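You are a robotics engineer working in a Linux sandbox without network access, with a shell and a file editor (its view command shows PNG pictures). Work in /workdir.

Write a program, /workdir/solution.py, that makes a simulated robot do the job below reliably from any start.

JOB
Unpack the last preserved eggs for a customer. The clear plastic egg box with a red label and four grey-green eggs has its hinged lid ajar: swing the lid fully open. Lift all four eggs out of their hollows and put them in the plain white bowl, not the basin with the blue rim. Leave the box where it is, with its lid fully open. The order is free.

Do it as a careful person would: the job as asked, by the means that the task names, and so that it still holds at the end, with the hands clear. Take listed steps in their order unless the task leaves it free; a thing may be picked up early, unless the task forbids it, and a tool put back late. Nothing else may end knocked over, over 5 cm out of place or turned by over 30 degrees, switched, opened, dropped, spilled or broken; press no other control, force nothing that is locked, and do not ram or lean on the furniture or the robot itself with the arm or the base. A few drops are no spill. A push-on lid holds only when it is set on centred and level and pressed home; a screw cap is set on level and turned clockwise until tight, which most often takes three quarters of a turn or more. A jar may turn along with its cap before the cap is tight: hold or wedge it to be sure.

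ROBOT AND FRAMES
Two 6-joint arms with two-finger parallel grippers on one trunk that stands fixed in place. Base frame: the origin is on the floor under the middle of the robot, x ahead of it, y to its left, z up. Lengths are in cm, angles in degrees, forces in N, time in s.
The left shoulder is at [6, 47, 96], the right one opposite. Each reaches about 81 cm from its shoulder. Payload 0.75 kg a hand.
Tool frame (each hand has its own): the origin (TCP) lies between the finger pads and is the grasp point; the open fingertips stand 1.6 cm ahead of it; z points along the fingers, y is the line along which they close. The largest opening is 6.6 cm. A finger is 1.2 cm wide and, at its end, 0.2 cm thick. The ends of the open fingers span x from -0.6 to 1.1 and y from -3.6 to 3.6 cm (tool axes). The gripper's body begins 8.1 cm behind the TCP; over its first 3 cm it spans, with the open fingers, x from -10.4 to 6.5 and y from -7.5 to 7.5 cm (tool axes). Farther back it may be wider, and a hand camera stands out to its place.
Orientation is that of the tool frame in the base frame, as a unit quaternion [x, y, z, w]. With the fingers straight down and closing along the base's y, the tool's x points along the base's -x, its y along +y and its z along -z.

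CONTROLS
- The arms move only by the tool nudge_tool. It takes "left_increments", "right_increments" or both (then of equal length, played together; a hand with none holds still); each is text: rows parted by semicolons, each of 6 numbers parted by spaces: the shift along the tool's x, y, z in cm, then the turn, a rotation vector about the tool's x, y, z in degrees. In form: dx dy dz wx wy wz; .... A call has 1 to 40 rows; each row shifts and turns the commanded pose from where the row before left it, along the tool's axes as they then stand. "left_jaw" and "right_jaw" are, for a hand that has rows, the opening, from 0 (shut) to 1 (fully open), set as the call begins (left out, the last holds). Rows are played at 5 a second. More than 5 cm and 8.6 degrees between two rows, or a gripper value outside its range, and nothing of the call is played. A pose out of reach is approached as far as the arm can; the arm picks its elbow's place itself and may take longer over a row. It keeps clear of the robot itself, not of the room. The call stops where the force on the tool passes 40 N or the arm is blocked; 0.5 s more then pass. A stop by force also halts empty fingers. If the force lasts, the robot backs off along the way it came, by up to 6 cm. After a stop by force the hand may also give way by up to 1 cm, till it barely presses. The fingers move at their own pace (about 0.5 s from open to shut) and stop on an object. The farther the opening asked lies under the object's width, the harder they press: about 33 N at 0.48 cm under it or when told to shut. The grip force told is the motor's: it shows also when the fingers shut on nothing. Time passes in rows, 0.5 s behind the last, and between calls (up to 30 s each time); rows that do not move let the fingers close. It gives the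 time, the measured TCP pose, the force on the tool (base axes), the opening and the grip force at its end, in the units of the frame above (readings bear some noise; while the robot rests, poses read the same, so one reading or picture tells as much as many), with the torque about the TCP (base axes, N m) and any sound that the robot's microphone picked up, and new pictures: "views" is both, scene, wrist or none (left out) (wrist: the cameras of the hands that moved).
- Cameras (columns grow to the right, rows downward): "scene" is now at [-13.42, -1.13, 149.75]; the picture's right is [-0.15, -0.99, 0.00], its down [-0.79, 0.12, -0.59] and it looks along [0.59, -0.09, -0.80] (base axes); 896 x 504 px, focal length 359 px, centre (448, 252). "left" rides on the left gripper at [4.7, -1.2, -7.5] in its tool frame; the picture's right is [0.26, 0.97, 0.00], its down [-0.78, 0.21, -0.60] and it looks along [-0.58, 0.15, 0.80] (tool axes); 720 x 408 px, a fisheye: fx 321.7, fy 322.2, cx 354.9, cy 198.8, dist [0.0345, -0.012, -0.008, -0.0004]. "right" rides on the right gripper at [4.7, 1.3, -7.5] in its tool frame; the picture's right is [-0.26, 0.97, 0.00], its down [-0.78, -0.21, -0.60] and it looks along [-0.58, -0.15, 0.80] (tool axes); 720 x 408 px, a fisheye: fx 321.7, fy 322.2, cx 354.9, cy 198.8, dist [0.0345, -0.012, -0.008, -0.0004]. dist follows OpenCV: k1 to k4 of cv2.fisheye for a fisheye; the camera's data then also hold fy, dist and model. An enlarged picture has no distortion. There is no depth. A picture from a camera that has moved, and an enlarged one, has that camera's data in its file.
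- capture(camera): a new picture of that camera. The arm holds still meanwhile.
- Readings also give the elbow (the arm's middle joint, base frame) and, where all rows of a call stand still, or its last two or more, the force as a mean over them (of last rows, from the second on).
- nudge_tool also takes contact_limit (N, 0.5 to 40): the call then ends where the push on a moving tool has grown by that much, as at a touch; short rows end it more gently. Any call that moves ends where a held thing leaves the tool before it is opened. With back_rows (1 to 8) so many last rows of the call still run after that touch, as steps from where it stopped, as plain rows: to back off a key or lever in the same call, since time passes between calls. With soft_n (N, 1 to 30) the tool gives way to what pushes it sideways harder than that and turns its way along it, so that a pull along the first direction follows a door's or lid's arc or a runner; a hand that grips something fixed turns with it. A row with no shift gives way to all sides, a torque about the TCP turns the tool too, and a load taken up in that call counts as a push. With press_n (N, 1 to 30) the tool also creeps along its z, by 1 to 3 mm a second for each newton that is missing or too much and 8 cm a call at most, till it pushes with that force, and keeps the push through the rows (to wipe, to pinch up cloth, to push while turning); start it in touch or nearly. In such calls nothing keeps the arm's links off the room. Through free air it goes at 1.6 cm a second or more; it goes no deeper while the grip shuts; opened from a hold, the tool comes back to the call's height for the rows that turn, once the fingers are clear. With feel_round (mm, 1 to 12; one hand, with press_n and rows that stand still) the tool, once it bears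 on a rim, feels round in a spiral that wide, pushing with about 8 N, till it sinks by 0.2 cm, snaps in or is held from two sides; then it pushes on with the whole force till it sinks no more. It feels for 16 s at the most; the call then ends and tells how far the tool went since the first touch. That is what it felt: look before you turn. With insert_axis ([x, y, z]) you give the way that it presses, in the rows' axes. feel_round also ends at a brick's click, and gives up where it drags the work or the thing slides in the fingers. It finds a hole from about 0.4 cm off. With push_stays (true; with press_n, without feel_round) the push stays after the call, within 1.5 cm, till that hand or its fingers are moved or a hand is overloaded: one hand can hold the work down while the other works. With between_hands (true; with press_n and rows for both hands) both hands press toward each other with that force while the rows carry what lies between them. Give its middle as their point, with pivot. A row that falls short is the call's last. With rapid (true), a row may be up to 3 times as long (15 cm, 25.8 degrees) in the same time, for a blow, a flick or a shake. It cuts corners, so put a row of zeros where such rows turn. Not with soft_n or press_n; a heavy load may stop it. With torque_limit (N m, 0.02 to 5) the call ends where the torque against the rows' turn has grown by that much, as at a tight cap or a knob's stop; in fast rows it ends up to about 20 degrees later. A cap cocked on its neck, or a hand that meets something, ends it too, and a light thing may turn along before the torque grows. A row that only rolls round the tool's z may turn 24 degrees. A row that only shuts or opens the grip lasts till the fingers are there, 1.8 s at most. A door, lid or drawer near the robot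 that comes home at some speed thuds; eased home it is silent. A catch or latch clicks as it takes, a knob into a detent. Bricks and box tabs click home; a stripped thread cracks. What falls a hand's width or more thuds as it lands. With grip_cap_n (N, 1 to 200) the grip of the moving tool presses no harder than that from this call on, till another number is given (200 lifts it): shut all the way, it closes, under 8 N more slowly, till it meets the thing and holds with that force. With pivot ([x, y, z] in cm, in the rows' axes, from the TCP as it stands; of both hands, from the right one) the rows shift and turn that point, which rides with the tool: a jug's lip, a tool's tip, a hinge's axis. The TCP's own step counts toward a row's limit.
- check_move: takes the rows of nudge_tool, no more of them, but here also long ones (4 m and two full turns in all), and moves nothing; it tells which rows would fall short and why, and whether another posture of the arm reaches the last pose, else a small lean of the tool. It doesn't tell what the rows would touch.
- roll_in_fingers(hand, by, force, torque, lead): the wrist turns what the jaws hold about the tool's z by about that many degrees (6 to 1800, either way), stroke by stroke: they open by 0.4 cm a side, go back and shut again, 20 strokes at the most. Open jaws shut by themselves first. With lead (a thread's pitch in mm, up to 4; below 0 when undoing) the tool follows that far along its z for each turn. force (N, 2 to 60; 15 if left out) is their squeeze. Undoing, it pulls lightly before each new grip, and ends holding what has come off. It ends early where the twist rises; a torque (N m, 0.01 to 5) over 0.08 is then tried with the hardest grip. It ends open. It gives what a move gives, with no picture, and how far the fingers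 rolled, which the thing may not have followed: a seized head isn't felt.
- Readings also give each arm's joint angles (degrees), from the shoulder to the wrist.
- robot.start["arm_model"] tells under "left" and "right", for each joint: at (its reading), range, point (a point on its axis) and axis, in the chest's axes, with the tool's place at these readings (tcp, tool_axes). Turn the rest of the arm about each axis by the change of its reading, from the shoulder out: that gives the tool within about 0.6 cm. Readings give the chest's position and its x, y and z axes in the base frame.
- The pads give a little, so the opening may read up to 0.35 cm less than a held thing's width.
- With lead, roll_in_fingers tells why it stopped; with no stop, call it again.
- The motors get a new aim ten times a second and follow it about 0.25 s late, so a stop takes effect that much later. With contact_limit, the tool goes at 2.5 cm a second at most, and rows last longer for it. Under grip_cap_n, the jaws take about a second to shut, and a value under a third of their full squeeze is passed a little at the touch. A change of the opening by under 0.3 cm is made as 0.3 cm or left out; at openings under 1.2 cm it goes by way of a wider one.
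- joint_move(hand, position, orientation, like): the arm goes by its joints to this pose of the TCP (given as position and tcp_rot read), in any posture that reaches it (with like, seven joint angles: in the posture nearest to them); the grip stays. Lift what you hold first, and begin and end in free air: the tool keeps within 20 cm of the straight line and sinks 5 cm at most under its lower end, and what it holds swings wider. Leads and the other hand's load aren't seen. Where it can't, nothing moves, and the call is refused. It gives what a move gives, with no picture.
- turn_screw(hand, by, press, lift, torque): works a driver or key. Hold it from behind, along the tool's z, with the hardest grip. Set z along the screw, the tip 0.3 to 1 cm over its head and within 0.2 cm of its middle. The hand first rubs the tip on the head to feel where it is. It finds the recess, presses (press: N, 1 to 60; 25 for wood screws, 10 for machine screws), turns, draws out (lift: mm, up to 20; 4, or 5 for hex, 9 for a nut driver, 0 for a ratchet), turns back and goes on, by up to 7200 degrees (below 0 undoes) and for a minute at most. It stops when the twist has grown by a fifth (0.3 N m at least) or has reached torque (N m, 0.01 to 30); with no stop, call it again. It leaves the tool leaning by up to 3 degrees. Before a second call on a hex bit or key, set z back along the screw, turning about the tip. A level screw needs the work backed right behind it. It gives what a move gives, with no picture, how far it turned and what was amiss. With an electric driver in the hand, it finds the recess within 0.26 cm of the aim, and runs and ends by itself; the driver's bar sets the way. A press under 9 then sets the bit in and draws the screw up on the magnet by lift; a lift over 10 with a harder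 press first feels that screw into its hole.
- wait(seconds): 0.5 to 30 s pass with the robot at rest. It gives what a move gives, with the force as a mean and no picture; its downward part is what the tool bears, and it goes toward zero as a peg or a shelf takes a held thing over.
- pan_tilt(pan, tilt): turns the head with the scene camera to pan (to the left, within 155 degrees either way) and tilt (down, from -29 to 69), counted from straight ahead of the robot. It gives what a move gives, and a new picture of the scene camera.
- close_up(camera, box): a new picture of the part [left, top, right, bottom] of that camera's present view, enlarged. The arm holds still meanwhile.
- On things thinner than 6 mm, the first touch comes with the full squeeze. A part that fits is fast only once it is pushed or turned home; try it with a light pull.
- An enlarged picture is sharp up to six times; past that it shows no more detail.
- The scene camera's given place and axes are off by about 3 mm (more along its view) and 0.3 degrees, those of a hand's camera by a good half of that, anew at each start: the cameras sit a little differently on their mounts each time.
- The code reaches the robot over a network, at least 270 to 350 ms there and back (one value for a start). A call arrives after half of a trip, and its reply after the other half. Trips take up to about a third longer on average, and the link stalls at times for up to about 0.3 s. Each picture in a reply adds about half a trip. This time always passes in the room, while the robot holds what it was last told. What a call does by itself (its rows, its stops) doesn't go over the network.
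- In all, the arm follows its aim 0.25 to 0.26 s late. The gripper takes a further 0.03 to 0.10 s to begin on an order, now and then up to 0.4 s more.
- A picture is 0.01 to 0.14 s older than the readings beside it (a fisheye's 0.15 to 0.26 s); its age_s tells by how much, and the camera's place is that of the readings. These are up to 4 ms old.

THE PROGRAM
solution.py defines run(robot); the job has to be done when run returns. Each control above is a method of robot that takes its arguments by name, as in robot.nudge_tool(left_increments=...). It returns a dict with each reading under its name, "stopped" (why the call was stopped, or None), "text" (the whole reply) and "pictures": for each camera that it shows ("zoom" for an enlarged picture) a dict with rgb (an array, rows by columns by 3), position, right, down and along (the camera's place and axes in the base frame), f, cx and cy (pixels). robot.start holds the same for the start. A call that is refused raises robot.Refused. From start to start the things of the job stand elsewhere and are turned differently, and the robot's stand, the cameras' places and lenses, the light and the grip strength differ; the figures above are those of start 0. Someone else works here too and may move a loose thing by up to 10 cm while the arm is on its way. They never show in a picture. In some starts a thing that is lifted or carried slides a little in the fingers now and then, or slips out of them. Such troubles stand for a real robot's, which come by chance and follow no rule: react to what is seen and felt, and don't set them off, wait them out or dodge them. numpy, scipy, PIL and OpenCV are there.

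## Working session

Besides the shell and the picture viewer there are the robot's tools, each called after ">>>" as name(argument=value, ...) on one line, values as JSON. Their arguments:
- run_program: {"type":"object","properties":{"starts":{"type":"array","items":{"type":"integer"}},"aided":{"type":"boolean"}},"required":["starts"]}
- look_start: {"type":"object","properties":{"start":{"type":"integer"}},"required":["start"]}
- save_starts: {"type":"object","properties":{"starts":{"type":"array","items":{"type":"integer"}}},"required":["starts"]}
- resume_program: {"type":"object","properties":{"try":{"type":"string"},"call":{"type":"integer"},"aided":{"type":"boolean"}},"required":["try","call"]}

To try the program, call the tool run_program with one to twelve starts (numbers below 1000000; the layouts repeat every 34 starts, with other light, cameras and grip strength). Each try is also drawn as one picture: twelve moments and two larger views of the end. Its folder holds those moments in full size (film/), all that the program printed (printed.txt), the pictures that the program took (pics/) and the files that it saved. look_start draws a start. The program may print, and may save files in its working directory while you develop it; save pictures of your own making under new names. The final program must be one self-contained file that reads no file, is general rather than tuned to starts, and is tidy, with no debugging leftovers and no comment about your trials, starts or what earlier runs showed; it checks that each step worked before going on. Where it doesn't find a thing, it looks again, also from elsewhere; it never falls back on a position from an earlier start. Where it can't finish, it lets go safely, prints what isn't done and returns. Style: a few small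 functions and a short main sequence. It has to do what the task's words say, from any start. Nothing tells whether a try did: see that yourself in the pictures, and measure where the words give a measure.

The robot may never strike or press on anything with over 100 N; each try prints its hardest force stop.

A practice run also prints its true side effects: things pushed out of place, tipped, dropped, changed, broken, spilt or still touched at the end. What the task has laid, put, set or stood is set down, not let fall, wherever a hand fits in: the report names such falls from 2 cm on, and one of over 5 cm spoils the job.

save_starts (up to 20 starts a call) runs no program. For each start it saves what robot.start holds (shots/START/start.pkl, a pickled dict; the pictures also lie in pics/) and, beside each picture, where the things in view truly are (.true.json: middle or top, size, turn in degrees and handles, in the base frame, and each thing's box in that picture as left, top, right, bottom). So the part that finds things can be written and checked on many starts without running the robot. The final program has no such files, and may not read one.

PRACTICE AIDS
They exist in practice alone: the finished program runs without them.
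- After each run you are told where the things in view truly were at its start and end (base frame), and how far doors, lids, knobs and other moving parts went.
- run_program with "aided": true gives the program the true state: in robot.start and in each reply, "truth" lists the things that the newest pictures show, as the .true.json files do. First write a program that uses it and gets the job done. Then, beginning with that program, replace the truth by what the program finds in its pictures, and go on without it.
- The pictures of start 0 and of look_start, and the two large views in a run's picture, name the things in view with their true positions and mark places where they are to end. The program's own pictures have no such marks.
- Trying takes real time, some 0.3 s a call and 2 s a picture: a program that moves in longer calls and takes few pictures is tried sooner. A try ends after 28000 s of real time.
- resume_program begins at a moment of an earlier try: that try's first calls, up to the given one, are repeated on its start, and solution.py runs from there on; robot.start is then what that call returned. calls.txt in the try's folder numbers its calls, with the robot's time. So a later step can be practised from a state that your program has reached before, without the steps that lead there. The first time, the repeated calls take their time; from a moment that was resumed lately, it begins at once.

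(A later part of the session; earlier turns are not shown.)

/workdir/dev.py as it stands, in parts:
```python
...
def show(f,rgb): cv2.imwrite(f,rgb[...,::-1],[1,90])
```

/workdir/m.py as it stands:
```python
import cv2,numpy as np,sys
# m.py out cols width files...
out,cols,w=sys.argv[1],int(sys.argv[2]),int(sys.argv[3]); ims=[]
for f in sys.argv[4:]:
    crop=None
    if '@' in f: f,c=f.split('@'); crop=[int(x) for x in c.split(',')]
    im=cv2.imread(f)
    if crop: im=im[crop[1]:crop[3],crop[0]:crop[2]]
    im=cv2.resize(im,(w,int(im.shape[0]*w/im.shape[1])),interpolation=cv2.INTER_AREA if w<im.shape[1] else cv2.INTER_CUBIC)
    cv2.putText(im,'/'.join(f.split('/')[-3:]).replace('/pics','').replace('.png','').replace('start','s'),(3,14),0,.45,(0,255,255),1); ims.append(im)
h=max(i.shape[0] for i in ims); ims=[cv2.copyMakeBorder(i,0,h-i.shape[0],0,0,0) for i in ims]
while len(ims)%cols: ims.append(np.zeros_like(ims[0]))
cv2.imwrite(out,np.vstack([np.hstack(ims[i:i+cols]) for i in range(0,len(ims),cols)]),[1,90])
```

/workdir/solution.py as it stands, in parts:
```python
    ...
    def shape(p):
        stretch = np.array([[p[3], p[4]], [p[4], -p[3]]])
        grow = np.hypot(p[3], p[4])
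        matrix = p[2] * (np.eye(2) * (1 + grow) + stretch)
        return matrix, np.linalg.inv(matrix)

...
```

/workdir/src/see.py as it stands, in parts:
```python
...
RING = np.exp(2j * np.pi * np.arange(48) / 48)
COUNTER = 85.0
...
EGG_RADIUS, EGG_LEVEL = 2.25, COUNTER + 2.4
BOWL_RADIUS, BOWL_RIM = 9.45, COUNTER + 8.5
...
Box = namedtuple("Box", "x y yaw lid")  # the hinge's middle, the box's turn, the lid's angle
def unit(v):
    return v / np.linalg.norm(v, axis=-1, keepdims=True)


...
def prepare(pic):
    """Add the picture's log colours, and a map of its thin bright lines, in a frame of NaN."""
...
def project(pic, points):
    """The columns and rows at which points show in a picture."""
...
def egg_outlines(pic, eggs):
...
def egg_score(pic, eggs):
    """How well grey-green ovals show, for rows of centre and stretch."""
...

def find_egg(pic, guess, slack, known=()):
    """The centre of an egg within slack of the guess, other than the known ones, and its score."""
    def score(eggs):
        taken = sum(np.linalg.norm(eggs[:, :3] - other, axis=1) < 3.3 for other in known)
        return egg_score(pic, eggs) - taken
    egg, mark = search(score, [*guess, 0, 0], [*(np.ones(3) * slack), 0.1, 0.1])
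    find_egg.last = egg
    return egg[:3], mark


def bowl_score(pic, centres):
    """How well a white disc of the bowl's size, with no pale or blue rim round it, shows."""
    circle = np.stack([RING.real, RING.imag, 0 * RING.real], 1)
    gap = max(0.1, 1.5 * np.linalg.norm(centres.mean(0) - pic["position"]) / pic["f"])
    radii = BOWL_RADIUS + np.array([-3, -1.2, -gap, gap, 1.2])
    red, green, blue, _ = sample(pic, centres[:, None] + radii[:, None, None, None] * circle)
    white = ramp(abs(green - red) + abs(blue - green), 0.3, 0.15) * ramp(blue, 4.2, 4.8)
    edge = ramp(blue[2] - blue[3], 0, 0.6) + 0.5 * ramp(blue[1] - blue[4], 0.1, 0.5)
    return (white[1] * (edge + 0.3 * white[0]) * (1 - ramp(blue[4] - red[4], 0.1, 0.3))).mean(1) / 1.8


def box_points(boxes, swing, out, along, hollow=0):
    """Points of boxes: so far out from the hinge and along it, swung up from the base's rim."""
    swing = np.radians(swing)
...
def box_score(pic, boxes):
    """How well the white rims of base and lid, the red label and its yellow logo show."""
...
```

View /workdir/v/a.jpg

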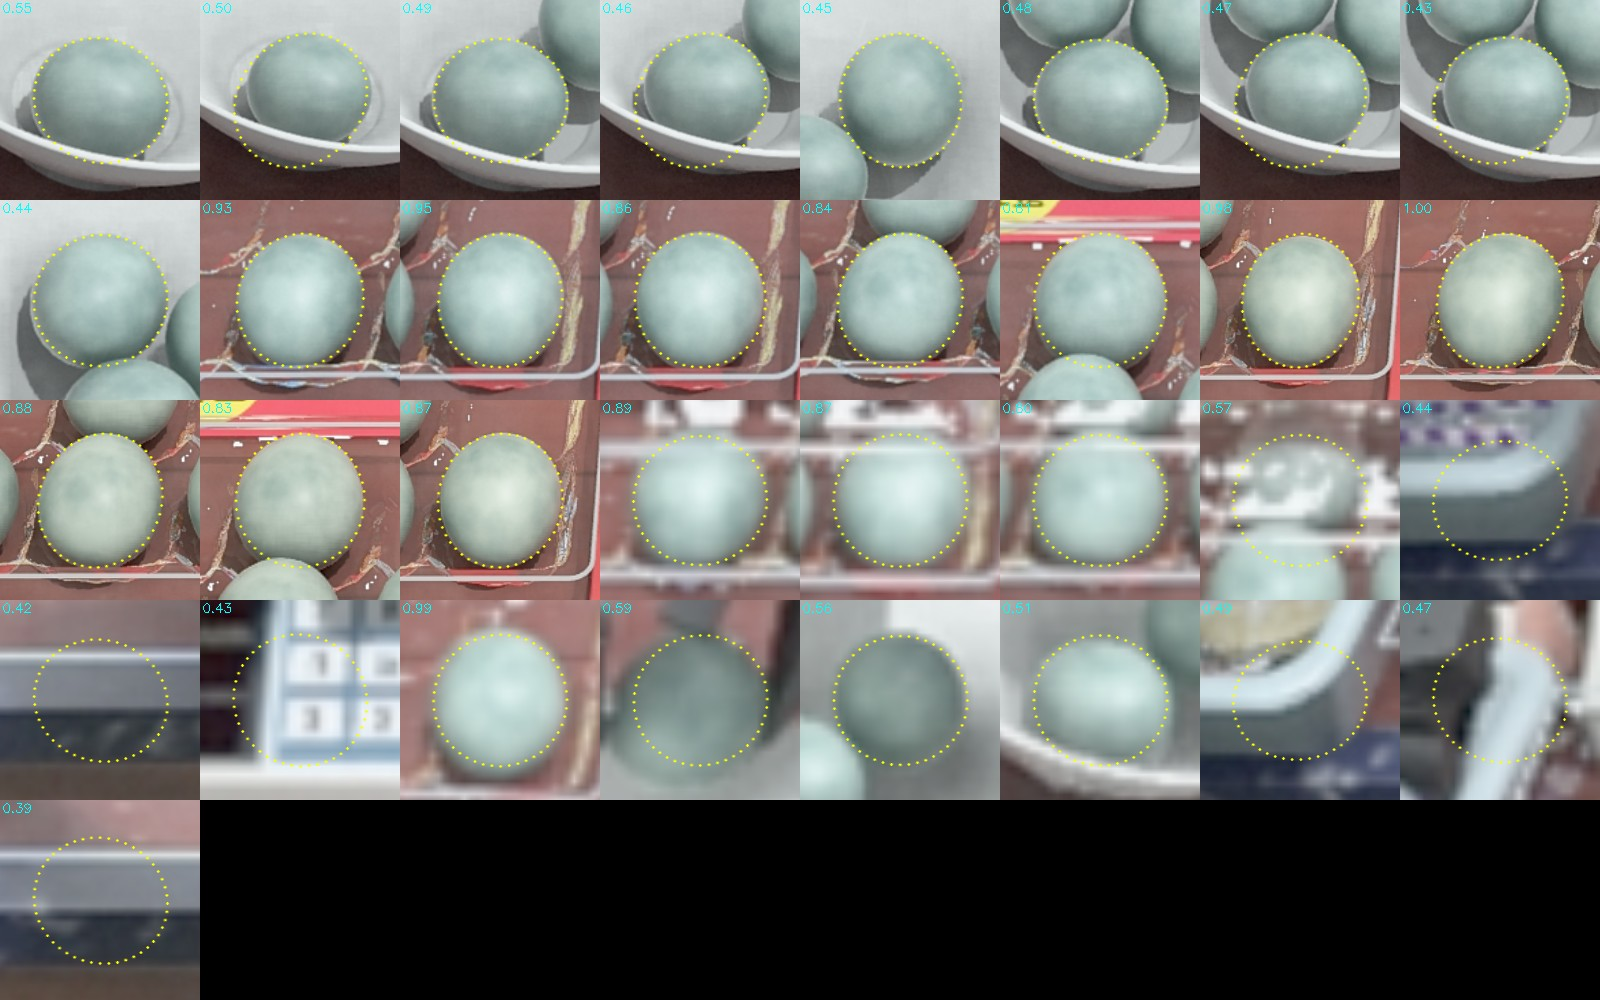

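```bash
cd /workdir && python3 - <<'E'
s=open('src/see.py').read()
a=s.index('def find_egg'); b=s.index('def bowl_score')
s=s[:a]+'''def find_egg(pic, guess, slack, known=()):
    """The centre of an egg within slack of the guess, other than the known ones, and its score."""
    def score(eggs):
        sight = unit(eggs[:, :3] - pic["position"])
        taken = sum(np.linalg.norm(np.cross(sight, egg - pic["position"]), axis=1) < 2.6 for egg in known)
        return egg_score(pic, eggs) - taken
    egg, mark = search(score, [*guess, 0, 0], [*(np.ones(3) * slack), 0.1, 0.1])
    find_egg.last = egg
    return egg[:3], mark


def find_eggs(pic, middle, reach, least):
    """All eggs within reach of the middle that score at least so much."""
    eggs = []
    while len(eggs) < 4:
        egg, mark = find_egg(pic, middle, reach, eggs)
        if mark < least:
            break
        eggs.append(egg)
    return eggs


'''+s[b:]
s+='''

def find_bowl(pic, guess, slack):
    """The middle of the bowl's rim within slack of the guess, and its score."""
    return search(lambda centres: bowl_score(pic, centres), guess, slack, first=8000)


def find_box(pic, guess, slack):
    """The box within slack of the guess, and its score."""
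    box, mark = search(lambda boxes: box_score(pic, boxes), guess, slack, first=40000, keep=150)
    return Box(*box), mark


def box_point(box, swing, out, along):
    return box_points(np.array([box]), swing, out, along)[0, 0]
'''
open('src/see.py','w').write(s)
E
cat > src/act.py <<'E'


DOWN = np.diag([-1.0, 1.0, -1.0])
SHOULDER = {"left": np.array([6, 47, 96]), "right": np.array([6, -47, 96])}
PARK = {"left": np.array([26, 45, 114]), "right": np.array([27, -43, 112])}
WRIST_BEHIND_TCP, WRIST_REACH, FULL_OPENING = 20.0, 58.0, 6.6
GRIP_FORCE = 11
CARRY_LEVEL = COUNTER + 14

# The fingertip's way round the hinge: swing, distance from the hinge, lean of the hand.
LID_PATH = np.array([(13, 10.6, 60), (37, 10.8, 60), (66, 10.9, 50), (90, 10.5, 40),
                     (122, 9.4, 32), (155, 8.3, 30), (178, 7.9, 30)])
LID_OPEN = 164


class Setback(Exception):
    """A step did not work; the program lets go, looks again and tries anew."""


def need(condition, problem):
    if not condition:
        raise Setback(problem)


def turn(axis, degrees):
    return Rotation.from_rotvec(unit(axis) * degrees, degrees=True).as_matrix()


def rows_between(start, end, step):
    """Rows for nudge_tool that lead straight from one pose to another."""
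    shift = start[1].T @ (end[0] - start[0])
    twist = Rotation.from_matrix(start[1].T @ end[1]).as_rotvec(degrees=True)
    count = int(max(np.linalg.norm(shift) / step, np.linalg.norm(twist) / min(7, 3 * step))) + 1
    so_far = Rotation.from_rotvec(np.outer(np.arange(count) / count, twist), degrees=True)
    return [np.r_[row, twist / count] for row in so_far.inv().apply(shift / count)]


class Bot:
    """The robot, with its newest readings and the poses that its hands were last sent to."""

    def __init__(self, robot):
        self.robot, self.now = robot, robot.start
        self.aim = {hand: self.pose(hand) for hand in PARK}
        self.between_pads = {hand: 0.0 for hand in PARK}  # the y at which its camera sees a held egg

    def pose(self, hand):
        return np.array(self.now[f"{hand}_position"]), Rotation.from_quat(self.now[f"{hand}_tcp_rot"]).as_matrix()

    def holds(self, hand):
        return self.now[f"{hand}_width"] > 3.5 and self.now[f"{hand}_grasp_force"] > 3

    def move(self, hand, *poses, step=3.0, rest=1, opening=None, **limits):
        """Move through the poses; tells whether a touch ended the move."""
        way = [self.aim[hand], *poses]
        rows = [row for leg in zip(way, poses) for row in rows_between(*leg, step)] + [np.zeros(6)] * rest
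        if opening is not None:
            limits[f"{hand}_jaw"] = opening / FULL_OPENING
        for first in range(0, len(rows), 40):
            text = "; ".join(" ".join(f"{v:.4f}" for v in row) for row in rows[first:first + 40])
            self.now = self.robot.nudge_tool(**{f"{hand}_increments": text}, **limits)
            if self.now["stopped"]:
                self.aim = {each: self.pose(each) for each in PARK}
                need("as was asked" in self.now["stopped"], self.now["stopped"])
                return True
        self.aim[hand] = way[-1]
        return False

    def shift(self, hand, by, **options):
        place, axes = self.aim[hand]
        return self.move(hand, (place + by, axes), **options)

    def park(self, hand):
        if np.linalg.norm(self.aim[hand][0] - PARK[hand]) > 3:
            self.move(hand, (PARK[hand], DOWN))

    def picture(self, camera):
        return prepare(self.robot.capture(camera=camera)["pictures"][camera])

    def close_up(self, scene, place, half_width):
        """An enlarged scene picture of what lies round the place."""
        column, row = project(scene, place)
        half = half_width * scene["f"] / np.linalg.norm(place - scene["position"]) * np.array([1, 0.56])
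        middle = np.clip([column, row], half, scene["rgb"].shape[1::-1] - half)
        box = [int(v) for v in (*(middle - half), *(middle + half))]
        return prepare(self.robot.close_up(camera="scene", box=box)["pictures"]["zoom"])


def leaning(hand, place, heading, towards=None, least=0):
    """The most upright axes with this heading in which the hand reaches the place."""
    towards = place - SHOULDER[hand] if towards is None else towards
    for lean in range(least, 46, 2):
        axes = turn(np.cross(towards, Z), lean) @ turn(Z, heading) @ DOWN
        if np.linalg.norm(place - WRIST_BEHIND_TCP * axes[:, 2] - SHOULDER[hand]) < WRIST_REACH:
            return axes
    raise Setback(f"{place.round()} is out of the {hand} hand's reach")


def survey(bot):
    """With the arms out of the way, find the box, the bowl and the eggs outside the bowl."""
    for hand in PARK:
        bot.park(hand)
    for pan, tilt in ((0, 47), (12, 42), (-15, 52)):
        scene = prepare(bot.robot.pan_tilt(pan=pan, tilt=tilt)["pictures"]["scene"])
        box, box_mark = find_box(scene, [50, 15, 0, 88], [18, 25, 25, 88])
        bowl, bowl_mark = find_bowl(scene, [48, -12, BOWL_RIM], [24, 42, 0])
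        if box_mark > 0.5 and bowl_mark > 0.6:
            break
    else:
        raise Setback("the box or the bowl is not to be seen")
    near = bot.close_up(scene, box_point(box, 0, 0, 0), 28)
    box, _ = find_box(near, box, [1.5, 1.5, 3, 15])
    eggs = []
    for guess in find_eggs(scene, [48, -5, EGG_LEVEL], [22, 45, 0], 0.6):
        if np.linalg.norm(np.cross(unit(guess - scene["position"]), bowl - 4 * Z - scene["position"])) > 7:
            eggs.append(guess)
    return box, bowl, eggs


def open_lid(bot, box):
    """Reach under the lid over the empty hollows with shut fingers and swing it over."""
    def pose(swing, out, lean, back=0):
        axes = turn(Z, box.yaw) @ turn(Y, -lean) @ DOWN
        return box_point(box, swing, out, 6) - (1.6 + back) * axes[:, 2], axes

    swing = max(box.lid - 11, 0.55 * box.lid)
    entry = [swing] + [np.interp(swing, LID_PATH[:, 0], LID_PATH[:, i]) for i in (1, 2)]
    bot.move("left", pose(*entry, back=15), pose(*entry, back=6), opening=0)
    scene = bot.picture("scene")
    _, mark = find_box(scene, box, [12, 12, 20, 0])
    need(find_box(scene, box, [1, 1, 2, 5])[1] > mark - 0.08, "the box has been moved")
    bot.move("left", pose(*entry), *(pose(*stop) for stop in LID_PATH if stop[0] > swing + 5), step=1.2)
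    bot.move("left", pose(146, 7.2, 30), pose(78, 14.3, 20))


def sight_egg(bot, hand, guess, slack):
    """Where the hand's camera sees the egg: in the base frame and in the tool's."""
    egg, mark = find_egg(bot.picture(hand), guess, slack)
    need(mark > 0.5, f"the {hand} hand does not see the egg")
    place, axes = bot.pose(hand)
    return egg, axes.T @ (egg - place)


def close_on(bot, hand, egg, seat, opening):
    """Steer the fingers round the egg by the hand's camera, until it lies at the seat, and grip."""
    seat = seat + bot.between_pads[hand] * Y
    egg, seen = sight_egg(bot, hand, egg, 3.5)
    for back in (4, 2, 0.9, 0, 0):
        miss = seen - seat - back * Z
        if back == 0 and miss[2] < 0.3:
            break
        limits = {"contact_limit": 7} if back == 0 else {}
        bot.shift(hand, bot.pose(hand)[1] @ miss, step=0.3 + back / 3, opening=opening, **limits)
        egg, seen = sight_egg(bot, hand, egg, 1.5)
    need(seen[2] < 1.7 and abs(seen[0] - seat[0]) < 1, "the fingers did not get round the egg")
    bot.move(hand, rest=5, opening=0, grip_cap_n=GRIP_FORCE)
    need(bot.holds(hand), f"the {hand} hand missed the egg")


def held_egg(bot, hand):
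    """Where the held egg sits, in the tool's frame."""
    need(bot.holds(hand), f"the egg has slipped from the {hand} hand")
    place, axes = bot.pose(hand)
    _, seen = sight_egg(bot, hand, place + axes @ [0.3, 0, 0.9], 1.8)
    bot.between_pads[hand] = np.clip(seen[1], -0.4, 0.4)
    return seen


def pick(bot, hand, egg, box):
    """Take an egg from its hollow and lift it; gives where it sits in the hand."""
    axes = leaning(hand, egg + 7 * Z, box.yaw, turn(Z, box.yaw) @ X, least=20)
    bot.move(hand, (egg - axes @ [-1, 0, 14], axes), (egg - axes @ [-1, 0, 8.5], axes), opening=FULL_OPENING)
    close_on(bot, hand, egg, np.array([0.35, -0.1, 0.9]), 5.1)
    bot.shift(hand, 7 * Z, step=1)
    return held_egg(bot, hand)


def hand_over(bot, seat, box):
    """Pass the egg from the left hand to the right; gives where it sits in the right."""
    giving = turn(X, -55) @ turn(Z, -90) @ DOWN
    taking = turn(X, 55) @ DOWN
    place, axes = bot.aim["left"]
    meeting = np.array([box.x - 5, 2, CARRY_LEVEL])
    bot.move("left", (np.r_[place[:2], CARRY_LEVEL], axes), (meeting - giving @ seat, giving), step=2)
    place, axes = bot.pose("left")
    egg = place + axes @ seat
    bot.move("right", (egg - 15 * taking[:, 2], taking), (egg - 9 * taking[:, 2], taking), opening=FULL_OPENING)
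    need(bot.holds("left"), "the egg has slipped from the left hand")
    close_on(bot, "right", egg, np.array([0.3, 0, 0.5]), FULL_OPENING)
    bot.move("left", rest=2, opening=FULL_OPENING)
    bot.shift("left", -10 * giving[:, 2], step=1.5)
    seat = held_egg(bot, "right")
    bot.park("left")
    return seat


def free_spot(laid):
    """The lowest place, from the middle of the rim, where one more egg can rest in the bowl."""
    spots = np.outer(np.arange(2, 4.6, 0.25), RING).ravel()
    level = -4.1 + 0.95 * (abs(spots) - 2)
    for x, y, z in laid:
        apart = abs(spots - complex(x, y))
        level = np.where(apart < 5, np.maximum(level, z + np.sqrt(np.maximum(25 - apart ** 2, 0))), level)
    best = np.argmin(level + 0.02 * abs(spots.imag) + 0.01 * spots.real)
    return np.array([spots[best].real, spots[best].imag, level[best]])


def lay_in_bowl(bot, hand, seat, bowl, laid):
    """Set the held egg down in the bowl, beside those that lie there."""
    spot = free_spot(laid)
    heading = (np.degrees(np.arctan2(spot[1], spot[0])) + 70) % 180 - 70
    for height, slack in ((9, 13), (4.5, 2.5)):
        above = bowl + [*spot[:2], height]
        axes = leaning(hand, bowl + [*spot[:2], 9], heading)
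        bot.move(hand, (above - axes @ seat, axes), step=2)
        bowl, mark = find_bowl(bot.picture(hand), bowl, [slack, slack, 2.5])
        need(mark > 0.2, "the bowl is not under the hand")
    need(bot.holds(hand), "the egg has slipped over the bowl")
    place, axes = bot.pose(hand)
    way = bowl + spot - place - axes @ seat
    bot.shift(hand, way + 3 * Z, step=1)
    bot.shift(hand, -3.6 * Z, step=0.3, contact_limit=4)
    bot.move(hand, rest=3, opening=bot.now[f"{hand}_width"] + 1.2)
    bot.shift(hand, 11 * Z, step=1.5)
    return bowl


def eggs_in_bowl(bot, hand, bowl):
    """Look into the bowl from above; gives the eggs' places from the middle of the rim."""
    place = bowl + [-3, 0, 9]
    bot.move(hand, (place, leaning(hand, place, 0)), opening=FULL_OPENING)
    pic = bot.picture(hand)
    bowl, mark = find_bowl(pic, bowl, [5, 5, 2.5])
    need(mark > 0.2, "the bowl is not under the hand")
    return [egg - bowl for egg in find_eggs(pic, bowl - 3.5 * Z, [6, 6, 3], 0.4)]


def next_egg(eggs, box):
    """The egg with the fewest others beside it in the fingers' way, and of these the leftmost."""
    def beside(egg):
        offsets = abs((np.array(eggs) - egg) @ turn(Z, box.yaw))
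        return np.sum((offsets[:, 0] < 3) & (offsets[:, 1] < 7))
    return min(eggs, key=lambda egg: (beside(egg), -egg[1]))


def let_go(bot):
    """Set down what a hand still holds, and lift both hands clear."""
    for hand in PARK:
        if bot.holds(hand):
            bot.shift(hand, (EGG_LEVEL - bot.aim[hand][0][2]) * Z, step=0.5, contact_limit=6)
            bot.move(hand, rest=3, opening=5.5)
        place, axes = bot.aim[hand]
        if place[2] < CARRY_LEVEL + 8:
            bot.shift(hand, -6 * axes[:, 2] + max(0, CARRY_LEVEL - place[2] - 4) * Z, step=1.5)


def run(robot):
    bot = Bot(robot)
    laid = []
    for _ in range(8):
        try:
            box, bowl, eggs = survey(bot)
            if box.lid < LID_OPEN:
                open_lid(bot, box)
            elif eggs:
                seat = pick(bot, "left", next_egg(eggs, box), box)
                seat = hand_over(bot, seat, box)
                bowl = lay_in_bowl(bot, "right", seat, bowl, laid)
                laid = eggs_in_bowl(bot, "right", bowl)
            else:
                print(f"Done: {len(laid)} eggs in the bowl.")
                return
        except Setback as problem:
            print(f"Setback: {problem}")
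            let_go(bot)
E
cat > src/hooks.py <<'E'


# ---- development logging ----
import time as _t, pickle as _pk
np.set_printoptions(precision=2,suppress=True,linewidth=200)
_F=[]; _T=[]; _REC=[]
def _log(*a):
    if not _F: _F.append(open('log.txt','w'))
    _F[0].write(' '.join(str(x) for x in a)+'\n'); _F[0].flush()
_print=print
def print(*a): _print(*a); _log('PRINT',*a)
def _truth(r):
    T=r.get('truth')
    if not T: return
    g=lambda n:[t for t in T if t['name']==n]
    _log('      TRUTH lid',[(t['now'],t['pivot'][:2]) for t in g('large egg box lid')],'box',[(t['centre'],t['yaw'],t['tilt']) for t in g('large egg box')],'bowl',[(t['centre'],t['tilt']) for t in g('noodle bowl')],'eggs',[t['centre'] for t in g('large preserved egg')])
class _Spy:
    def __init__(s,r): s.r=r; s.start=r.start; s.Refused=r.Refused; s.n=0
    def __getattr__(s,k):
        f=getattr(s.r,k)
        def call(**kw):
            s.n+=1; r=f(**kw)
            for p in r.get('pictures',{}).values(): p['n']=s.n
            if k in('pan_tilt',) or (k=='capture' and kw['camera']=='scene') : _truth(r)
            if k=='nudge_tool':
                h='left' if 'left_increments' in kw else 'right'
                _log('  #%d %.0fs'%(s.n,r['time_s']),h[0],np.array(r[h+'_position']),'F',np.round(r[h+'_contact_force']).astype(int),'w',r[h+'_width'],r[h+'_grasp_force'],(r['stopped'] or '')[:90],r.get('sound','') or '')
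            if k=='capture' and kw['camera']!='scene' and TRUTH_ALL: _truth(r)
            return r
        return call
TRUTH_ALL=False
def _tile(p,u,v,s,size=200):
    cu,cv_=u.mean(),v.mean(); r=1.4*max(np.ptp(u),np.ptp(v))/2; k=size/2/r
    M=np.array([[k,0,size/2-k*(cu-.5)],[0,k,size/2-k*(cv_-.5)]])
    im=cv2.warpAffine(cv2.LUT(np.ascontiguousarray(p['rgb']),(255*(np.arange(256)/255)**.7).astype(np.uint8)),M,(size,size),flags=cv2.INTER_LINEAR)
    for a,b in zip(u,v): cv2.circle(im,(int((size/2+k*(a-cu))*8),int((size/2+k*(b-cv_))*8)),6,(255,255,0),-1,cv2.LINE_AA,3)
    cv2.putText(im,s,(2,12),0,.42,(0,255,255)); _T.append(im)
_search=search
def search(score,middle,reach,**kw):
    x,m=_search(score,middle,reach,**kw); search.last=x; return x,m
def _wrap(name,show=None):
    f=globals()[name]
    def g(*a,**kw):
        if not show: _log(name,*[x for x in a if isinstance(x,(str,np.ndarray,Box))])
        r=f(*a,**kw)
        if show: show(a,r)
        elif r is not None: _log('  ->',name,np.array(r) if name in('eggs_in_bowl',) else r)
        return r
    globals()[name]=g
def _egg(a,r):
    e=search.last; p=a[0]; _REC.append(('egg',p.get('n'),a[1:],r))
    _tile(p,*project(p,e[:3]+egg_outlines(p,e[None])[0][0]),'#%s %.2f'%(p.get('n'),r[1])); _log('    egg #%s'%p.get('n'),r[0],'%.2f'%r[1])
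def _bowl(a,r):
    p=a[0]; _REC.append(('bowl',p.get('n'),a[1:],r))
    _tile(p,*project(p,r[0]+BOWL_RADIUS*np.stack([RING.real,RING.imag,0*RING.real],1)),'#%s %.2f'%(p.get('n'),r[1])); _log('    bowl #%s'%p.get('n'),r[0],'%.2f'%r[1])
def _box(a,r):
    p=a[0]; b=r[0]; P=[box_point(b,sw,o,l) for sw in(0,b.lid) for o,l in [(o,l) for o in np.linspace(0,12.9,5) for l in(-14.5,14.5)]+[(12.9,l) for l in np.linspace(-12,12,7)]]
    _tile(p,*project(p,np.array(P)),'#%s %.2f'%(p.get('n'),r[1])); _log('    box #%s'%p.get('n'),np.array(b),'%.2f'%r[1])
_wrap('find_egg',_egg); _wrap('find_bowl',_bowl); _wrap('find_box',_box)
_wrap('sight_egg',lambda a,r:_log('      in tool',r[1]))
_wrap('free_spot',lambda a,r:_log('    spot',r))
for _n in ('open_lid','pick','hand_over','lay_in_bowl','eggs_in_bowl','let_go'): _wrap(_n)
_run=run
def run(robot):
    try: _run(_Spy(robot))
    finally:
        while len(_T)%8: _T.append(_T[0]*0)
        for k in range(0,len(_T),64):
            cv2.imwrite('dbg%d.jpg'%(k//64),np.vstack([np.hstack(_T[i:i+8]) for i in range(k,min(k+64,len(_T)),8)])[...,::-1])
E
cat > build.sh <<'E'
cat src/see.py src/act.py src/hooks.py > solution.py
E
bash build.sh && python3 -c "import solution"
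```

```text
(no output)
```

>>> run_program(starts=[31], aided=true)

```text
start 31: the program ran to its end; ended at 327 s after 185 calls; force stops 0; side effects: none; picture: runs/007_start31/film.png
truly, at the start (base frame, cm): large egg box lid middle [44.8, 21.9, 92.2], turned to 23.6 degrees (shut 0.0, open 170.0); large preserved egg middle [40.6, 21.9, 87.5], turned -91.0 degrees; noodle bowl middle [44.2, -19.8, 89.2], turned 100.0 degrees; large preserved egg middle [40.7, 16.5, 87.5], turned 90.0 degrees; large preserved egg middle [40.7, 11.1, 87.5], turned -90.0 degrees; large preserved egg middle [46.4, 16.5, 87.5], turned 90.0 degrees; large egg box middle [43.5, 21.9, 86.4], turned -90.0 degrees; sweet rice cracker pack middle [43.6, 43.1, 89.2], turned -88.0 degrees; sweet rice cracker pack middle [43.4, 43.3, 86.7], turned -92.0 degrees; white tray middle [46.6, 48.5, 88.7], turned -89.0 degrees; sweet rice cracker pack middle [52.4, 43.6, 88.4], turned -86.0 degrees; sweet rice cracker pack middle [53.4, 43.6, 86.2], turned -89.0 degrees; bottle cap middle [66.5, 42.4, 105.3], turned -78.0 degrees; one key middle [64.6, 21.4, 89.6], slid to -0.0 (shut 0.0, open 0.2); bottle cap middle [66.3, 49.1, 105.3], turned -112.0 degrees; two key middle [64.6, 19.1, 89.6], slid to -0.0 (shut 0.0, open 0.2)
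truly, at the end (base frame, cm): large egg box lid middle [57.7, 22.0, 87.9], turned to 162.1 degrees (shut 0.0, open 170.0); large preserved egg middle [41.5, -19.2, 89.1], turned -167.0 degrees; noodle bowl middle [44.1, -19.8, 89.2], turned 101.0 degrees; large preserved egg middle [43.0, -23.5, 90.3], turned 62.0 degrees; large preserved egg middle [38.6, -18.6, 93.0], turned -120.0 degrees; large preserved egg middle [46.0, -20.3, 88.2], turned 22.0 degrees; sweet rice cracker pack middle [43.6, 43.1, 89.2], turned -88.0 degrees; sweet rice cracker pack middle [43.4, 43.3, 86.7], turned -92.0 degrees; white tray middle [46.6, 48.5, 88.7], turned -89.0 degrees; sweet rice cracker pack middle [52.4, 43.6, 88.4], turned -86.0 degrees; milk biscuit roll middle [42.6, 72.1, 92.5], turned -90.0 degrees; milk biscuit roll middle [42.8, 68.7, 87.9], turned -90.0 degrees; sweet rice cracker pack middle [53.4, 43.6, 86.2], turned -89.0 degrees; bottle cap middle [66.3, 49.1, 105.3], turned -112.0 degrees; large egg box middle [44.5, 21.9, 86.4], turned -90.0 degrees; bottle cap middle [66.5, 42.4, 105.3], turned -78.0 degrees
truly, parts that move: large egg box lid turns from 0 (shut) to 170 (open) degrees: 23.6 at the start, 23.6 to 162.9 on the way, 162.1 at the end; one key slides from 0 (shut) to 2 (open) mm: -0 at the start, -0 to -0 on the way, -0 at the end; two key slides from 0 (shut) to 2 (open) mm: -0 at the start, -0 to -0 on the way, -0 at the end; three key slides from 0 (shut) to 2 (open) mm: -0 at the start, -0 to -0 on the way, -0 at the end; add key slides from 0 (shut) to 2 (open) mm: -0 at the start, -0 to -0 on the way, -0 at the end; four key slides from 0 (shut) to 2 (open) mm: -0 at the start, -0 to -0 on the way, -0 at the end; five key slides from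 0 (shut) to 2 (open) mm: -0 at the start, -0 to -0 on the way, -0 at the end; seven key slides from 0 (shut) to 2 (open) mm: -0 at the start, -0 to -0 on the way, -0 at the end
Done: 0 eggs in the bowl.
```

```bash
cd /workdir && sed -E 's/ +/ /g; s/np.float64//g; s/the force on the tool changed by as much as was asked.*/TOUCH/' runs/007_start31/log.txt | cut -c1-230 | head -215
```

```text
 #1 2s l [ 26.23 45.11 113.89] F [10 -3 7] w 6.61 0.0 
 #2 4s r [ 27.19 -43.03 112.01] F [10 1 10] w 6.61 0.2 
 TRUTH lid [(23.6, [49.9, 21.9])] box [([43.5, 21.9, 86.4], -90.0, 0)] bowl [([44.2, -19.8, 89.2], 0)] eggs [[40.6, 21.9, 87.5], [40.7, 16.5, 87.5], [40.7, 11.1, 87.5], [46.4, 16.5, 87.5]]
 box #3 [49.6 22.27 -0.58 31.3 ] 0.73
 bowl #3 [ 43.84 -19.24 93.5 ] 0.99
 box #4 [49.68 22.21 0.05 23.88] 0.82
 egg #3 [40.39 22.28 87.4 ] 0.90
 egg #3 [40.56 11.44 87.4 ] 0.89
 egg #3 [40.29 16.83 87.4 ] 0.81
 egg #3 [44.37 16.67 87.4 ] 0.59
open_lid Box(x=(49.67994334081033), y=(22.21268224713131), yaw=(0.04569069539656356), lid=(23.879798750084476))
 #5 11s l [32.88 28.37 94.26] F [-6 7 4] w 0.0 26.0 
 TRUTH lid [(23.6, [49.9, 21.9])] box [([43.5, 21.9, 86.4], -90.0, 0)] bowl [([44.2, -19.8, 89.2], 0)] eggs [[40.6, 21.9, 87.5], [40.7, 16.5, 87.5], [40.7, 11.1, 87.5], [46.4, 16.5, 87.5]]
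 box #6 [49.79 22.2 -1.06 23.88] 0.64
 box #6 [49.79 22.2 -1.01 23.42] 0.64
 #7 19s l [56.99 28.02 90.03] F [-2 1 5] w 0.0 25.7 
 #8 22s l [ 46.41 28.25 101.89] F [ 4 -1 -7] w 0.0 25.1 
 #9 24s l [ 26.26 44.95 113.43] F [ 4 -2 -5] w 0.0 25.9 
 TRUTH lid [(162.9, [50.3, 21.8])] box [([43.9, 22.0, 86.4], -91.0, 0)] bowl [([44.2, -19.8, 89.2], 0)] eggs [[41.0, 22.1, 87.5], [40.9, 16.7, 87.5], [40.8, 11.3, 87.5], [46.7, 16.5, 87.5]]
 box #10 [ 50.05 22.3 -0.88 167.34] 0.78
 bowl #10 [ 43.82 -19.24 93.5 ] 0.99
 box #11 [ 50.04 22.2 -1.35 164.58] 0.80
 egg #10 [40.84 11.65 87.4 ] 0.97
 egg #10 [40.98 22.54 87.4 ] 0.97
 egg #10 [46.48 16.86 87.4 ] 0.86
 egg #10 [40.69 17.03 87.4 ] 0.85
pick left [46.48 16.86 87.4 ] Box(x=(50.04329781964336), y=(22.20310040938952), yaw=(-1.347290614904266), lid=(164.57850469036396))
 #12 32s l [42.8 16.77 95.6 ] F [ 1 -1 7] w 6.58 0.1 
 egg #13 [46.04 17.7 86.08] 0.87
 in tool [ 0.26 1.09 10.03]
 #14 34s l [44.81 17.82 90.77] F [ 1 -2 6] w 5.08 0.0 
 egg #15 [46.59 17.95 86.36] 0.81
 in tool [-0.15 0.18 4.75]
 #16 36s l [45.79 18.18 89.13] F [-3 2 4] w 5.08 0.1 
 egg #17 [46.75 18.05 86.49] 0.76
 in tool [ 0.02 -0.09 2.81]
 #18 38s l [46.16 18.29 87.98] F [-11 8 2] w 5.08 0.0 
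 egg #19 [46.97 18.13 86.61] 0.77
 in tool [-0.3 -0.14 1.57]
 #20 41s l [47.04 18.29 87.61] F [-12 8 3] w 5.08 0.0 
 egg #21 [46.91 18.14 86.7 ] 0.80
 in tool [ 0.44 -0.15 0.81]
 #22 44s l [47.23 18.35 87.55] F [-4 3 4] w 4.44 8.1 
 #23 46s l [47.1 18.45 92.51] F [ 0 -1 -9] w 4.41 9.3 
 egg #24 [46.82 18.51 91.8 ] 0.95
 in tool [0.49 0.03 0.59]
 -> pick [0.49 0.03 0.59]
hand_over [0.49 0.03 0.59] Box(x=(50.04329781964336), y=(22.20310040938952), yaw=(-1.347290614904266), lid=(164.57850469036396))
 #25 52s l [44.97 2.28 99.66] F [-14 10 -1] w 4.41 9.5 
 #26 56s r [ 44.81 -5.55 103.52] F [-15 -11 -3] w 6.61 0.1 
 egg #27 [44.85 1.6 98.68] 0.83
 in tool [-0.06 0.31 8.63]
 #28 58s r [ 45.31 -2.1 101.25] F [-16 -12 -2] w 6.61 0.1 
 egg #29 [44.8 1.15 98.59] 0.92
 in tool [ 0.51 -0.24 4.19]
 #30 60s r [ 45.1 -0.93 100.04] F [-15 -13 -1] w 6.61 0.0 
 egg #31 [44.85 0.92 98.59] 0.92
 in tool [ 0.25 -0.09 2.35]
 #32 62s r [45.16 -0.21 99.44] F [-16 -13 -1] w 6.61 0.1 
 egg #33 [44.95 0.96 98.48] 0.95
 in tool [ 0.21 -0.09 1.51]
 #34 65s r [45.19 0.55 98.76] F [-15 -14 -1] w 6.61 0.0 
 egg #35 [44.95 0.87 98.43] 0.94
 in tool [ 0.24 -0.08 0.45]
 #36 69s r [45.29 0.7 98.82] F [-6 -6 1] w 4.48 9.3 
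 #37 70s l [45.04 2.18 99.68] F [-10 5 0] w 6.61 0.1 
 #38 72s l [ 45.46 10.11 104.01] F [16 -9 -1] w 6.61 0.0 
 egg #39 [44.87 0.86 98.46] 0.98
 in tool [ 0.41 -0.21 0.32]
 #40 77s l [ 26.23 44.92 113.43] F [ 3 -1 -7] w 6.61 0.0 
 -> hand_over [ 0.41 -0.21 0.32]
lay_in_bowl right [ 0.41 -0.21 0.32] [ 43.82 -19.24 93.5 ]
 spot [-2. 0. -4.1]
 #41 80s r [ 42.36 -19.1 100.93] F [ -1 -2 -10] w 4.48 9.3 
 bowl #42 [ 43.47 -19.34 93.32] 0.38
 #43 83s r [ 41.96 -19.19 96.7 ] F [16 12 3] w 4.48 9.6 
 bowl #44 [ 43.52 -19.65 93.14] 0.40
 #45 86s r [ 41.87 -19.33 93.63] F [6 5 5] w 4.48 9.6 
 #46 89s r [ 41.9 -19.42 90.39] F [2 2 4] w 4.48 9.8 
 #47 91s r [ 41.91 -19.44 90.35] F [3 5 5] w 5.67 0.0 
 #48 93s r [ 41.88 -19.5 99.41] F [-3 -2 -9] w 5.67 0.1 
 -> lay_in_bowl [ 43.52 -19.65 93.14]
eggs_in_bowl right [ 43.52 -19.65 93.14]
 #49 94s r [ 40.87 -19.58 100.92] F [16 12 3] w 6.58 0.0 
 bowl #50 [ 43.44 -19.39 93.17] 0.47
 egg #50 [ 44.47 -20.58 87.6 ] 0.29
 -> eggs_in_bowl []
 #51 98s r [ 27.32 -42.73 112.04] F [11 3 7] w 6.58 0.0 
 TRUTH lid [(162.9, [50.2, 21.9])] box [([43.8, 22.0, 86.4], -92.0, 0)] bowl [([44.2, -19.8, 89.2], 0)] eggs [[40.9, 22.1, 87.5], [40.9, 16.6, 87.5], [40.7, 11.2, 87.5], [45.2, -21.1, 88.1]]
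 box #52 [ 50. 22.23 -1.21 165.5 ] 0.78
 bowl #52 [ 43.82 -19.24 93.5 ] 0.99
 box #53 [ 50.01 22.22 -1.28 165.7 ] 0.80
 egg #52 [40.95 22.55 87.4 ] 0.97
 egg #52 [40.69 17.01 87.4 ] 0.97
 egg #52 [40.69 11.67 87.4 ] 0.97
 egg #52 [ 45.64 -20.77 87.4 ] 0.55
pick left [40.95 22.55 87.4 ] Box(x=(50.01254061583719), y=(22.22065263556658), yaw=(-1.2773497503550508), lid=(165.6952353529022))
 #54 105s l [37.17 22.57 95.61] F [ 0 -1 6] w 6.61 0.0 
 egg #55 [40.23 23.24 86.16] 0.99
 in tool [0.45 0.85 9.91]
 #56 108s l [38.93 23.34 90.91] F [ 0 -2 6] w 5.11 0.0 
 egg #57 [40.86 23.48 86.47] 0.99
 in tool [-0.24 0.22 4.83]
 #58 110s l [39.96 23.75 88.98] F [-7 4 3] w 5.11 0.1 
 egg #59 [41.15 23.58 86.59] 0.97
 in tool [-0.3 -0.14 2.65]
 #60 112s l [40.85 23.73 88.35] F [-10 7 2] w 5.11 0.1 
 egg #61 [41.2 23.55 86.62] 0.95
 in tool [ 0.26 -0.18 1.74]
 #62 114s l [41.26 23.58 88.02] F [-11 8 9] w 5.11 0.1 
 egg #63 [41.52 23.46 86.65] 0.93
 in tool [ 0.24 -0.11 1.38]
 #64 116s l [41.64 23.42 88.01] F [-12 7 12] w 5.11 0.1 
 egg #65 [42. 23.37 86.59] 0.92
 in tool [ 0.17 -0.03 1.46]
 #66 119s l [41.94 23.56 88.01] F [-9 8 11] w 4.48 8.8 
 #67 122s l [41.51 23.72 92.6 ] F [ 2 -1 -10] w 4.44 9.2 
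 egg #68 [41.76 23.81 91.13] 0.99
 in tool [0.24 0.07 1.47]
 -> pick [0.24 0.07 1.47]
hand_over [0.24 0.07 1.47] Box(x=(50.01254061583719), y=(22.22065263556658), yaw=(-1.2773497503550508), lid=(165.6952353529022))
 #69 127s l [ 44.85 3.16 100.05] F [-15 9 -3] w 4.44 9.8 
 #70 132s r [ 44.8 -5.54 103.69] F [-14 -11 -3] w 6.58 0.1 
 egg #71 [44.6 1.49 98.96] 0.78
 in tool [0.16 0.35 8.47]
 #72 134s r [ 44.99 -1.91 101.76] F [-15 -13 -2] w 6.58 0.1 
 egg #73 [44.68 1.29 98.64] 0.92
 in tool [ 0.28 -0.62 4.42]
 #74 136s r [ 45.03 -0.76 100.22] F [-14 -13 -1] w 6.58 0.1 
 egg #75 [44.75 1.13 98.64] 0.96
 in tool [ 0.27 -0.15 2.45]
 #76 138s r [45.01 0.23 99.71] F [-16 -14 -2] w 6.58 0.0 
 egg #77 [44.75 1.07 98.58] 0.96
 in tool [ 0.25 -0.42 1.35]
 #78 140s r [45.07 0.76 99.07] F [-15 -13 -2] w 6.58 0.0 
 egg #79 [44.75 0.98 98.62] 0.95
 in tool [ 0.32 -0.23 0.44]
 #80 144s r [45.26 0.84 99.05] F [-7 -5 0] w 4.58 9.3 
 #81 146s l [ 45.01 3.08 100.06] F [3 0 3] w 6.58 0.0 
 #82 148s l [ 45.32 11.06 104.4 ] F [ 16 -10 0] w 6.58 0.0 
 egg #83 [44.8 1.04 98.46] 0.98
 in tool [ 0.46 -0.35 0.47]
 #84 153s l [ 26.27 45.02 113.4 ] F [ 3 0 -7] w 6.58 0.1 
 -> hand_over [ 0.46 -0.35 0.47]
lay_in_bowl right [ 0.46 -0.35 0.47] [ 43.82 -19.24 93.5 ]
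 spot [-2. 0. -4.1]
 #85 156s r [ 42.34 -18.85 101.29] F [-3 -3 -9] w 4.55 9.2 
 bowl #86 [ 43.5 -19.38 93.27] 0.40
 #87 158s r [ 42.08 -18.93 96.93] F [17 12 3] w 4.55 8.8 
 bowl #88 [ 43.6 -19.65 93.15] 0.43
 #89 161s r [ 41.96 -19.23 93.54] F [7 6 3] w 4.55 8.7 
 #90 164s r [ 41.87 -19.34 90.87] F [-7 -6 -3] w 4.55 9.8 stopped in row 13 (right hand): TOUCH
 #91 166s r [ 41.87 -19.29 90.89] F [ 0 -1 0] w 5.74 0.0 
 #92 169s r [ 41.86 -19.35 100.67] F [-2 -1 -8] w 5.74 0.1 
 -> lay_in_bowl [ 43.6 -19.65 93.15]
eggs_in_bowl right [ 43.6 -19.65 93.15]
 #93 170s r [ 40.89 -19.61 101.4 ] F [17 13 5] w 6.54 0.0 
 bowl #94 [ 43.43 -19.36 93.14] 0.48
 egg #94 [ 41.1 -18.68 88.59] 0.35
 -> eggs_in_bowl []
 #95 174s r [ 27.28 -43.14 111.95] F [9 3 6] w 6.54 0.1 
 TRUTH lid [(162.3, [50.9, 21.9])] box [([44.5, 21.9, 86.4], -90.0, 0)] bowl [([44.2, -19.8, 89.2], 0)] eggs [[41.6, -19.0, 89.1], [41.7, 16.5, 87.5], [41.7, 11.0, 87.5], [46.0, -20.3, 88.1]]
 box #96 [ 50.65 22.36 0.49 169.06] 0.78
 bowl #96 [ 43.82 -19.23 93.5 ] 0.96
 box #97 [ 50.65 22.29 0.31 164.48] 0.80
 egg #96 [41.56 16.91 87.4 ] 0.97
 egg #96 [41.87 11.5 87.4 ] 0.95
 egg #96 [ 42.47 -18.85 87.4 ] 0.43
pick left [41.56 16.91 87.4 ] Box(x=(50.652815922830044), y=(22.28744743346921), yaw=(0.3140775098614654), lid=(164.47989012375066))
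 #98 181s l [37.78 16.8 95.37] F [ 0 -1 7] w 6.58 0.0 
 egg #99 [40.91 17.79 86.06] 0.99
 in tool [0.27 0.96 9.82]
 #100 183s l [39.52 17.92 90.61] F [-6 6 0] w 5.08 0.0 
 egg #101 [41.61 18.03 86.4 ] 0.92
 in tool [-0.5 0.1 4.67]
 #102 186s l [40.65 18.25 89.01] F [-10 9 2] w 5.08 0.1 
 egg #103 [41.92 18.13 86.44] 0.89
 in tool [-0.33 -0.15 2.84]
 #104 188s l [41.68 18.14 88.27] F [-9 7 2] w 5.08 0.1 
 egg #105 [41.71 18.05 86.72] 0.89
 in tool [ 0.49 -0.1 1.47]
 #106 190s l [41.86 18.05 88.02] F [-7 7 5] w 5.08 0.0 
 egg #107 [41.87 18. 86.69] 0.89
 in tool [ 0.44 -0.06 1.26]
 #108 192s l [42.04 17.94 87.99] F [-7 8 10] w 5.08 0.1 
 egg #109 [41.99 17.89 86.8 ] 0.87
 in tool [ 0.46 -0.06 1.1 ]
 #110 196s l [42.26 17.93 88.03] F [-8 10 6] w 4.48 9.5 
 #111 198s l [41.86 18.19 92.43] F [ 1 -1 -9] w 4.48 9.2 
 egg #112 [41.61 18.28 91.08] 0.97
 in tool [0.67 0.04 1.2 ]
 -> pick [0.67 0.04 1.2 ]
hand_over [0.67 0.04 1.2 ] Box(x=(50.652815922830044), y=(22.28744743346921), yaw=(0.3140775098614654), lid=(164.47989012375066))
 #113 204s l [45.36 2.7 99.81] F [-15 10 -2] w 4.48 9.7 
 #114 208s r [ 45.33 -5.59 104.12] F [-13 -9 -2] w 6.54 0.1 
 egg #115 [45.34 1.55 98.46] 0.87
 in tool [ 0.03 -0.56 9.09]
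 #116 210s r [ 45.7 -1.98 101.22] F [-16 -12 -2] w 6.54 0.1 
 egg #117 [45.38 1.17 98.21] 0.93
 in tool [ 0.34 -0.66 4.3 ]
 #118 212s r [ 45.72 -0.64 100.01] F [-15 -12 -2] w 6.54 0.1 
 egg #119 [45.49 1.04 98.11] 0.96
 in tool [ 0.25 -0.59 2.46]
 #120 214s r [45.79 0.14 99.17] F [-16 -13 -1] w 6.54 0.0 
 egg #121 [45.52 0.96 98.12] 0.96
 in tool [ 0.27 -0.38 1.27]
 #122 217s r [45.73 0.74 98.7 ] F [-14 -14 -1] w 6.54 0.0 
 egg #123 [45.51 0.85 98.11] 0.95
 in tool [ 0.23 -0.41 0.43]
 #124 221s r [45.91 0.76 98.54] F [-14 -13 0] w 4.44 9.2 
 #125 222s l [45.61 2.69 99.8 ] F [-6 4 1] w 6.54 0.0 
 #126 225s l [ 45.92 10.49 104.18] F [ 17 -10 0] w 6.54 0.1 
 egg #127 [45.51 1.1 98.16] 0.94
 in tool [ 0.33 -0.25 0.43]
 #128 229s l [ 26.27 44.87 113.59] F [ 4 -1 -8] w 6.54 0.1 
```

View /workdir/runs/007_start31/dbg0.jpg

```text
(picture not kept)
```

```bash
cd /workdir && cat > lg.sh <<'E'
sed -E 's/ +/ /g; s/np.float64//g; s/the force on the tool changed by as much as was asked.*/TOUCH/; s/Box\(.*//; s/\[ /[/g' "$1" | cut -c1-230
E
bash lg.sh runs/007_start31/log.txt | awk '/pick left/{n++} n==4' | head -22; ls runs/007_start31/pics | grep zoom.png; python3 m.py v/a.jpg 2 780 runs/007_start31/pics/$(ls runs/007_start31/pics | grep zoom.png | sed -n 2p) runs/007_start31/pics/$(ls runs/007_start31/pics | grep zoom.png | tail -1) runs/006_start31/pics/085_zoom.png runs/006_start31/pics/143_zoom.png
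```

```text
pick left [41.85 11.35 87.4 ] 
 #142 256s l [38.09 11.26 95.31] F [1 -2 5] w 6.54 0.0 
 egg #143 [41.58 12.41 85.73] 0.91
 in tool [0.03 1.06 10.21]
 #144 258s l [40.2 12.48 90.49] F [0 -2 6] w 5.25 0.1 
 egg #145 [42.3 12.59 86.13] 0.77
 in tool [-0.45 0.05 4.82]
 #146 261s l [41.41 12.86 88.53] F [-10 10 2] w 5.25 0.1 
 egg #147 [42.47 12.7 86.4 ] 0.77
 in tool [-0.27 -0.19 2.36]
 #148 263s l [42.23 12.76 88.22] F [-10 9 2] w 5.25 0.1 
 egg #149 [42.66 12.76 86.26] 0.79
 in tool [0.27 -0.03 1.99]
 #150 266s l [42.66 12.74 87.84] F [0 0 1] w 5.21 0.0 stopped in row 5 (left hand): TOUCH
 egg #151 [43.05 12.67 86.19] 0.77
 in tool [0.21 -0.08 1.68]
 #152 268s l [42.69 12.75 87.86] F [-1 2 0] w 5.21 0.0 stopped in row 3 (left hand): TOUCH
 egg #153 [42.92 12.65 86.29] 0.77
 in tool [0.34 -0.11 1.55]
 #154 271s l [42.72 12.81 87.88] F [-3 5 -1] w 4.44 9.3 
 #155 273s l [42.51 12.92 93.18] F [1 0 -8] w 4.44 8.8 
 egg #156 [42.42 13.03 92. ] 0.95
004_zoom.png
014_zoom.png
067_zoom.png
120_zoom.png
170_zoom.png
218_zoom.png
```

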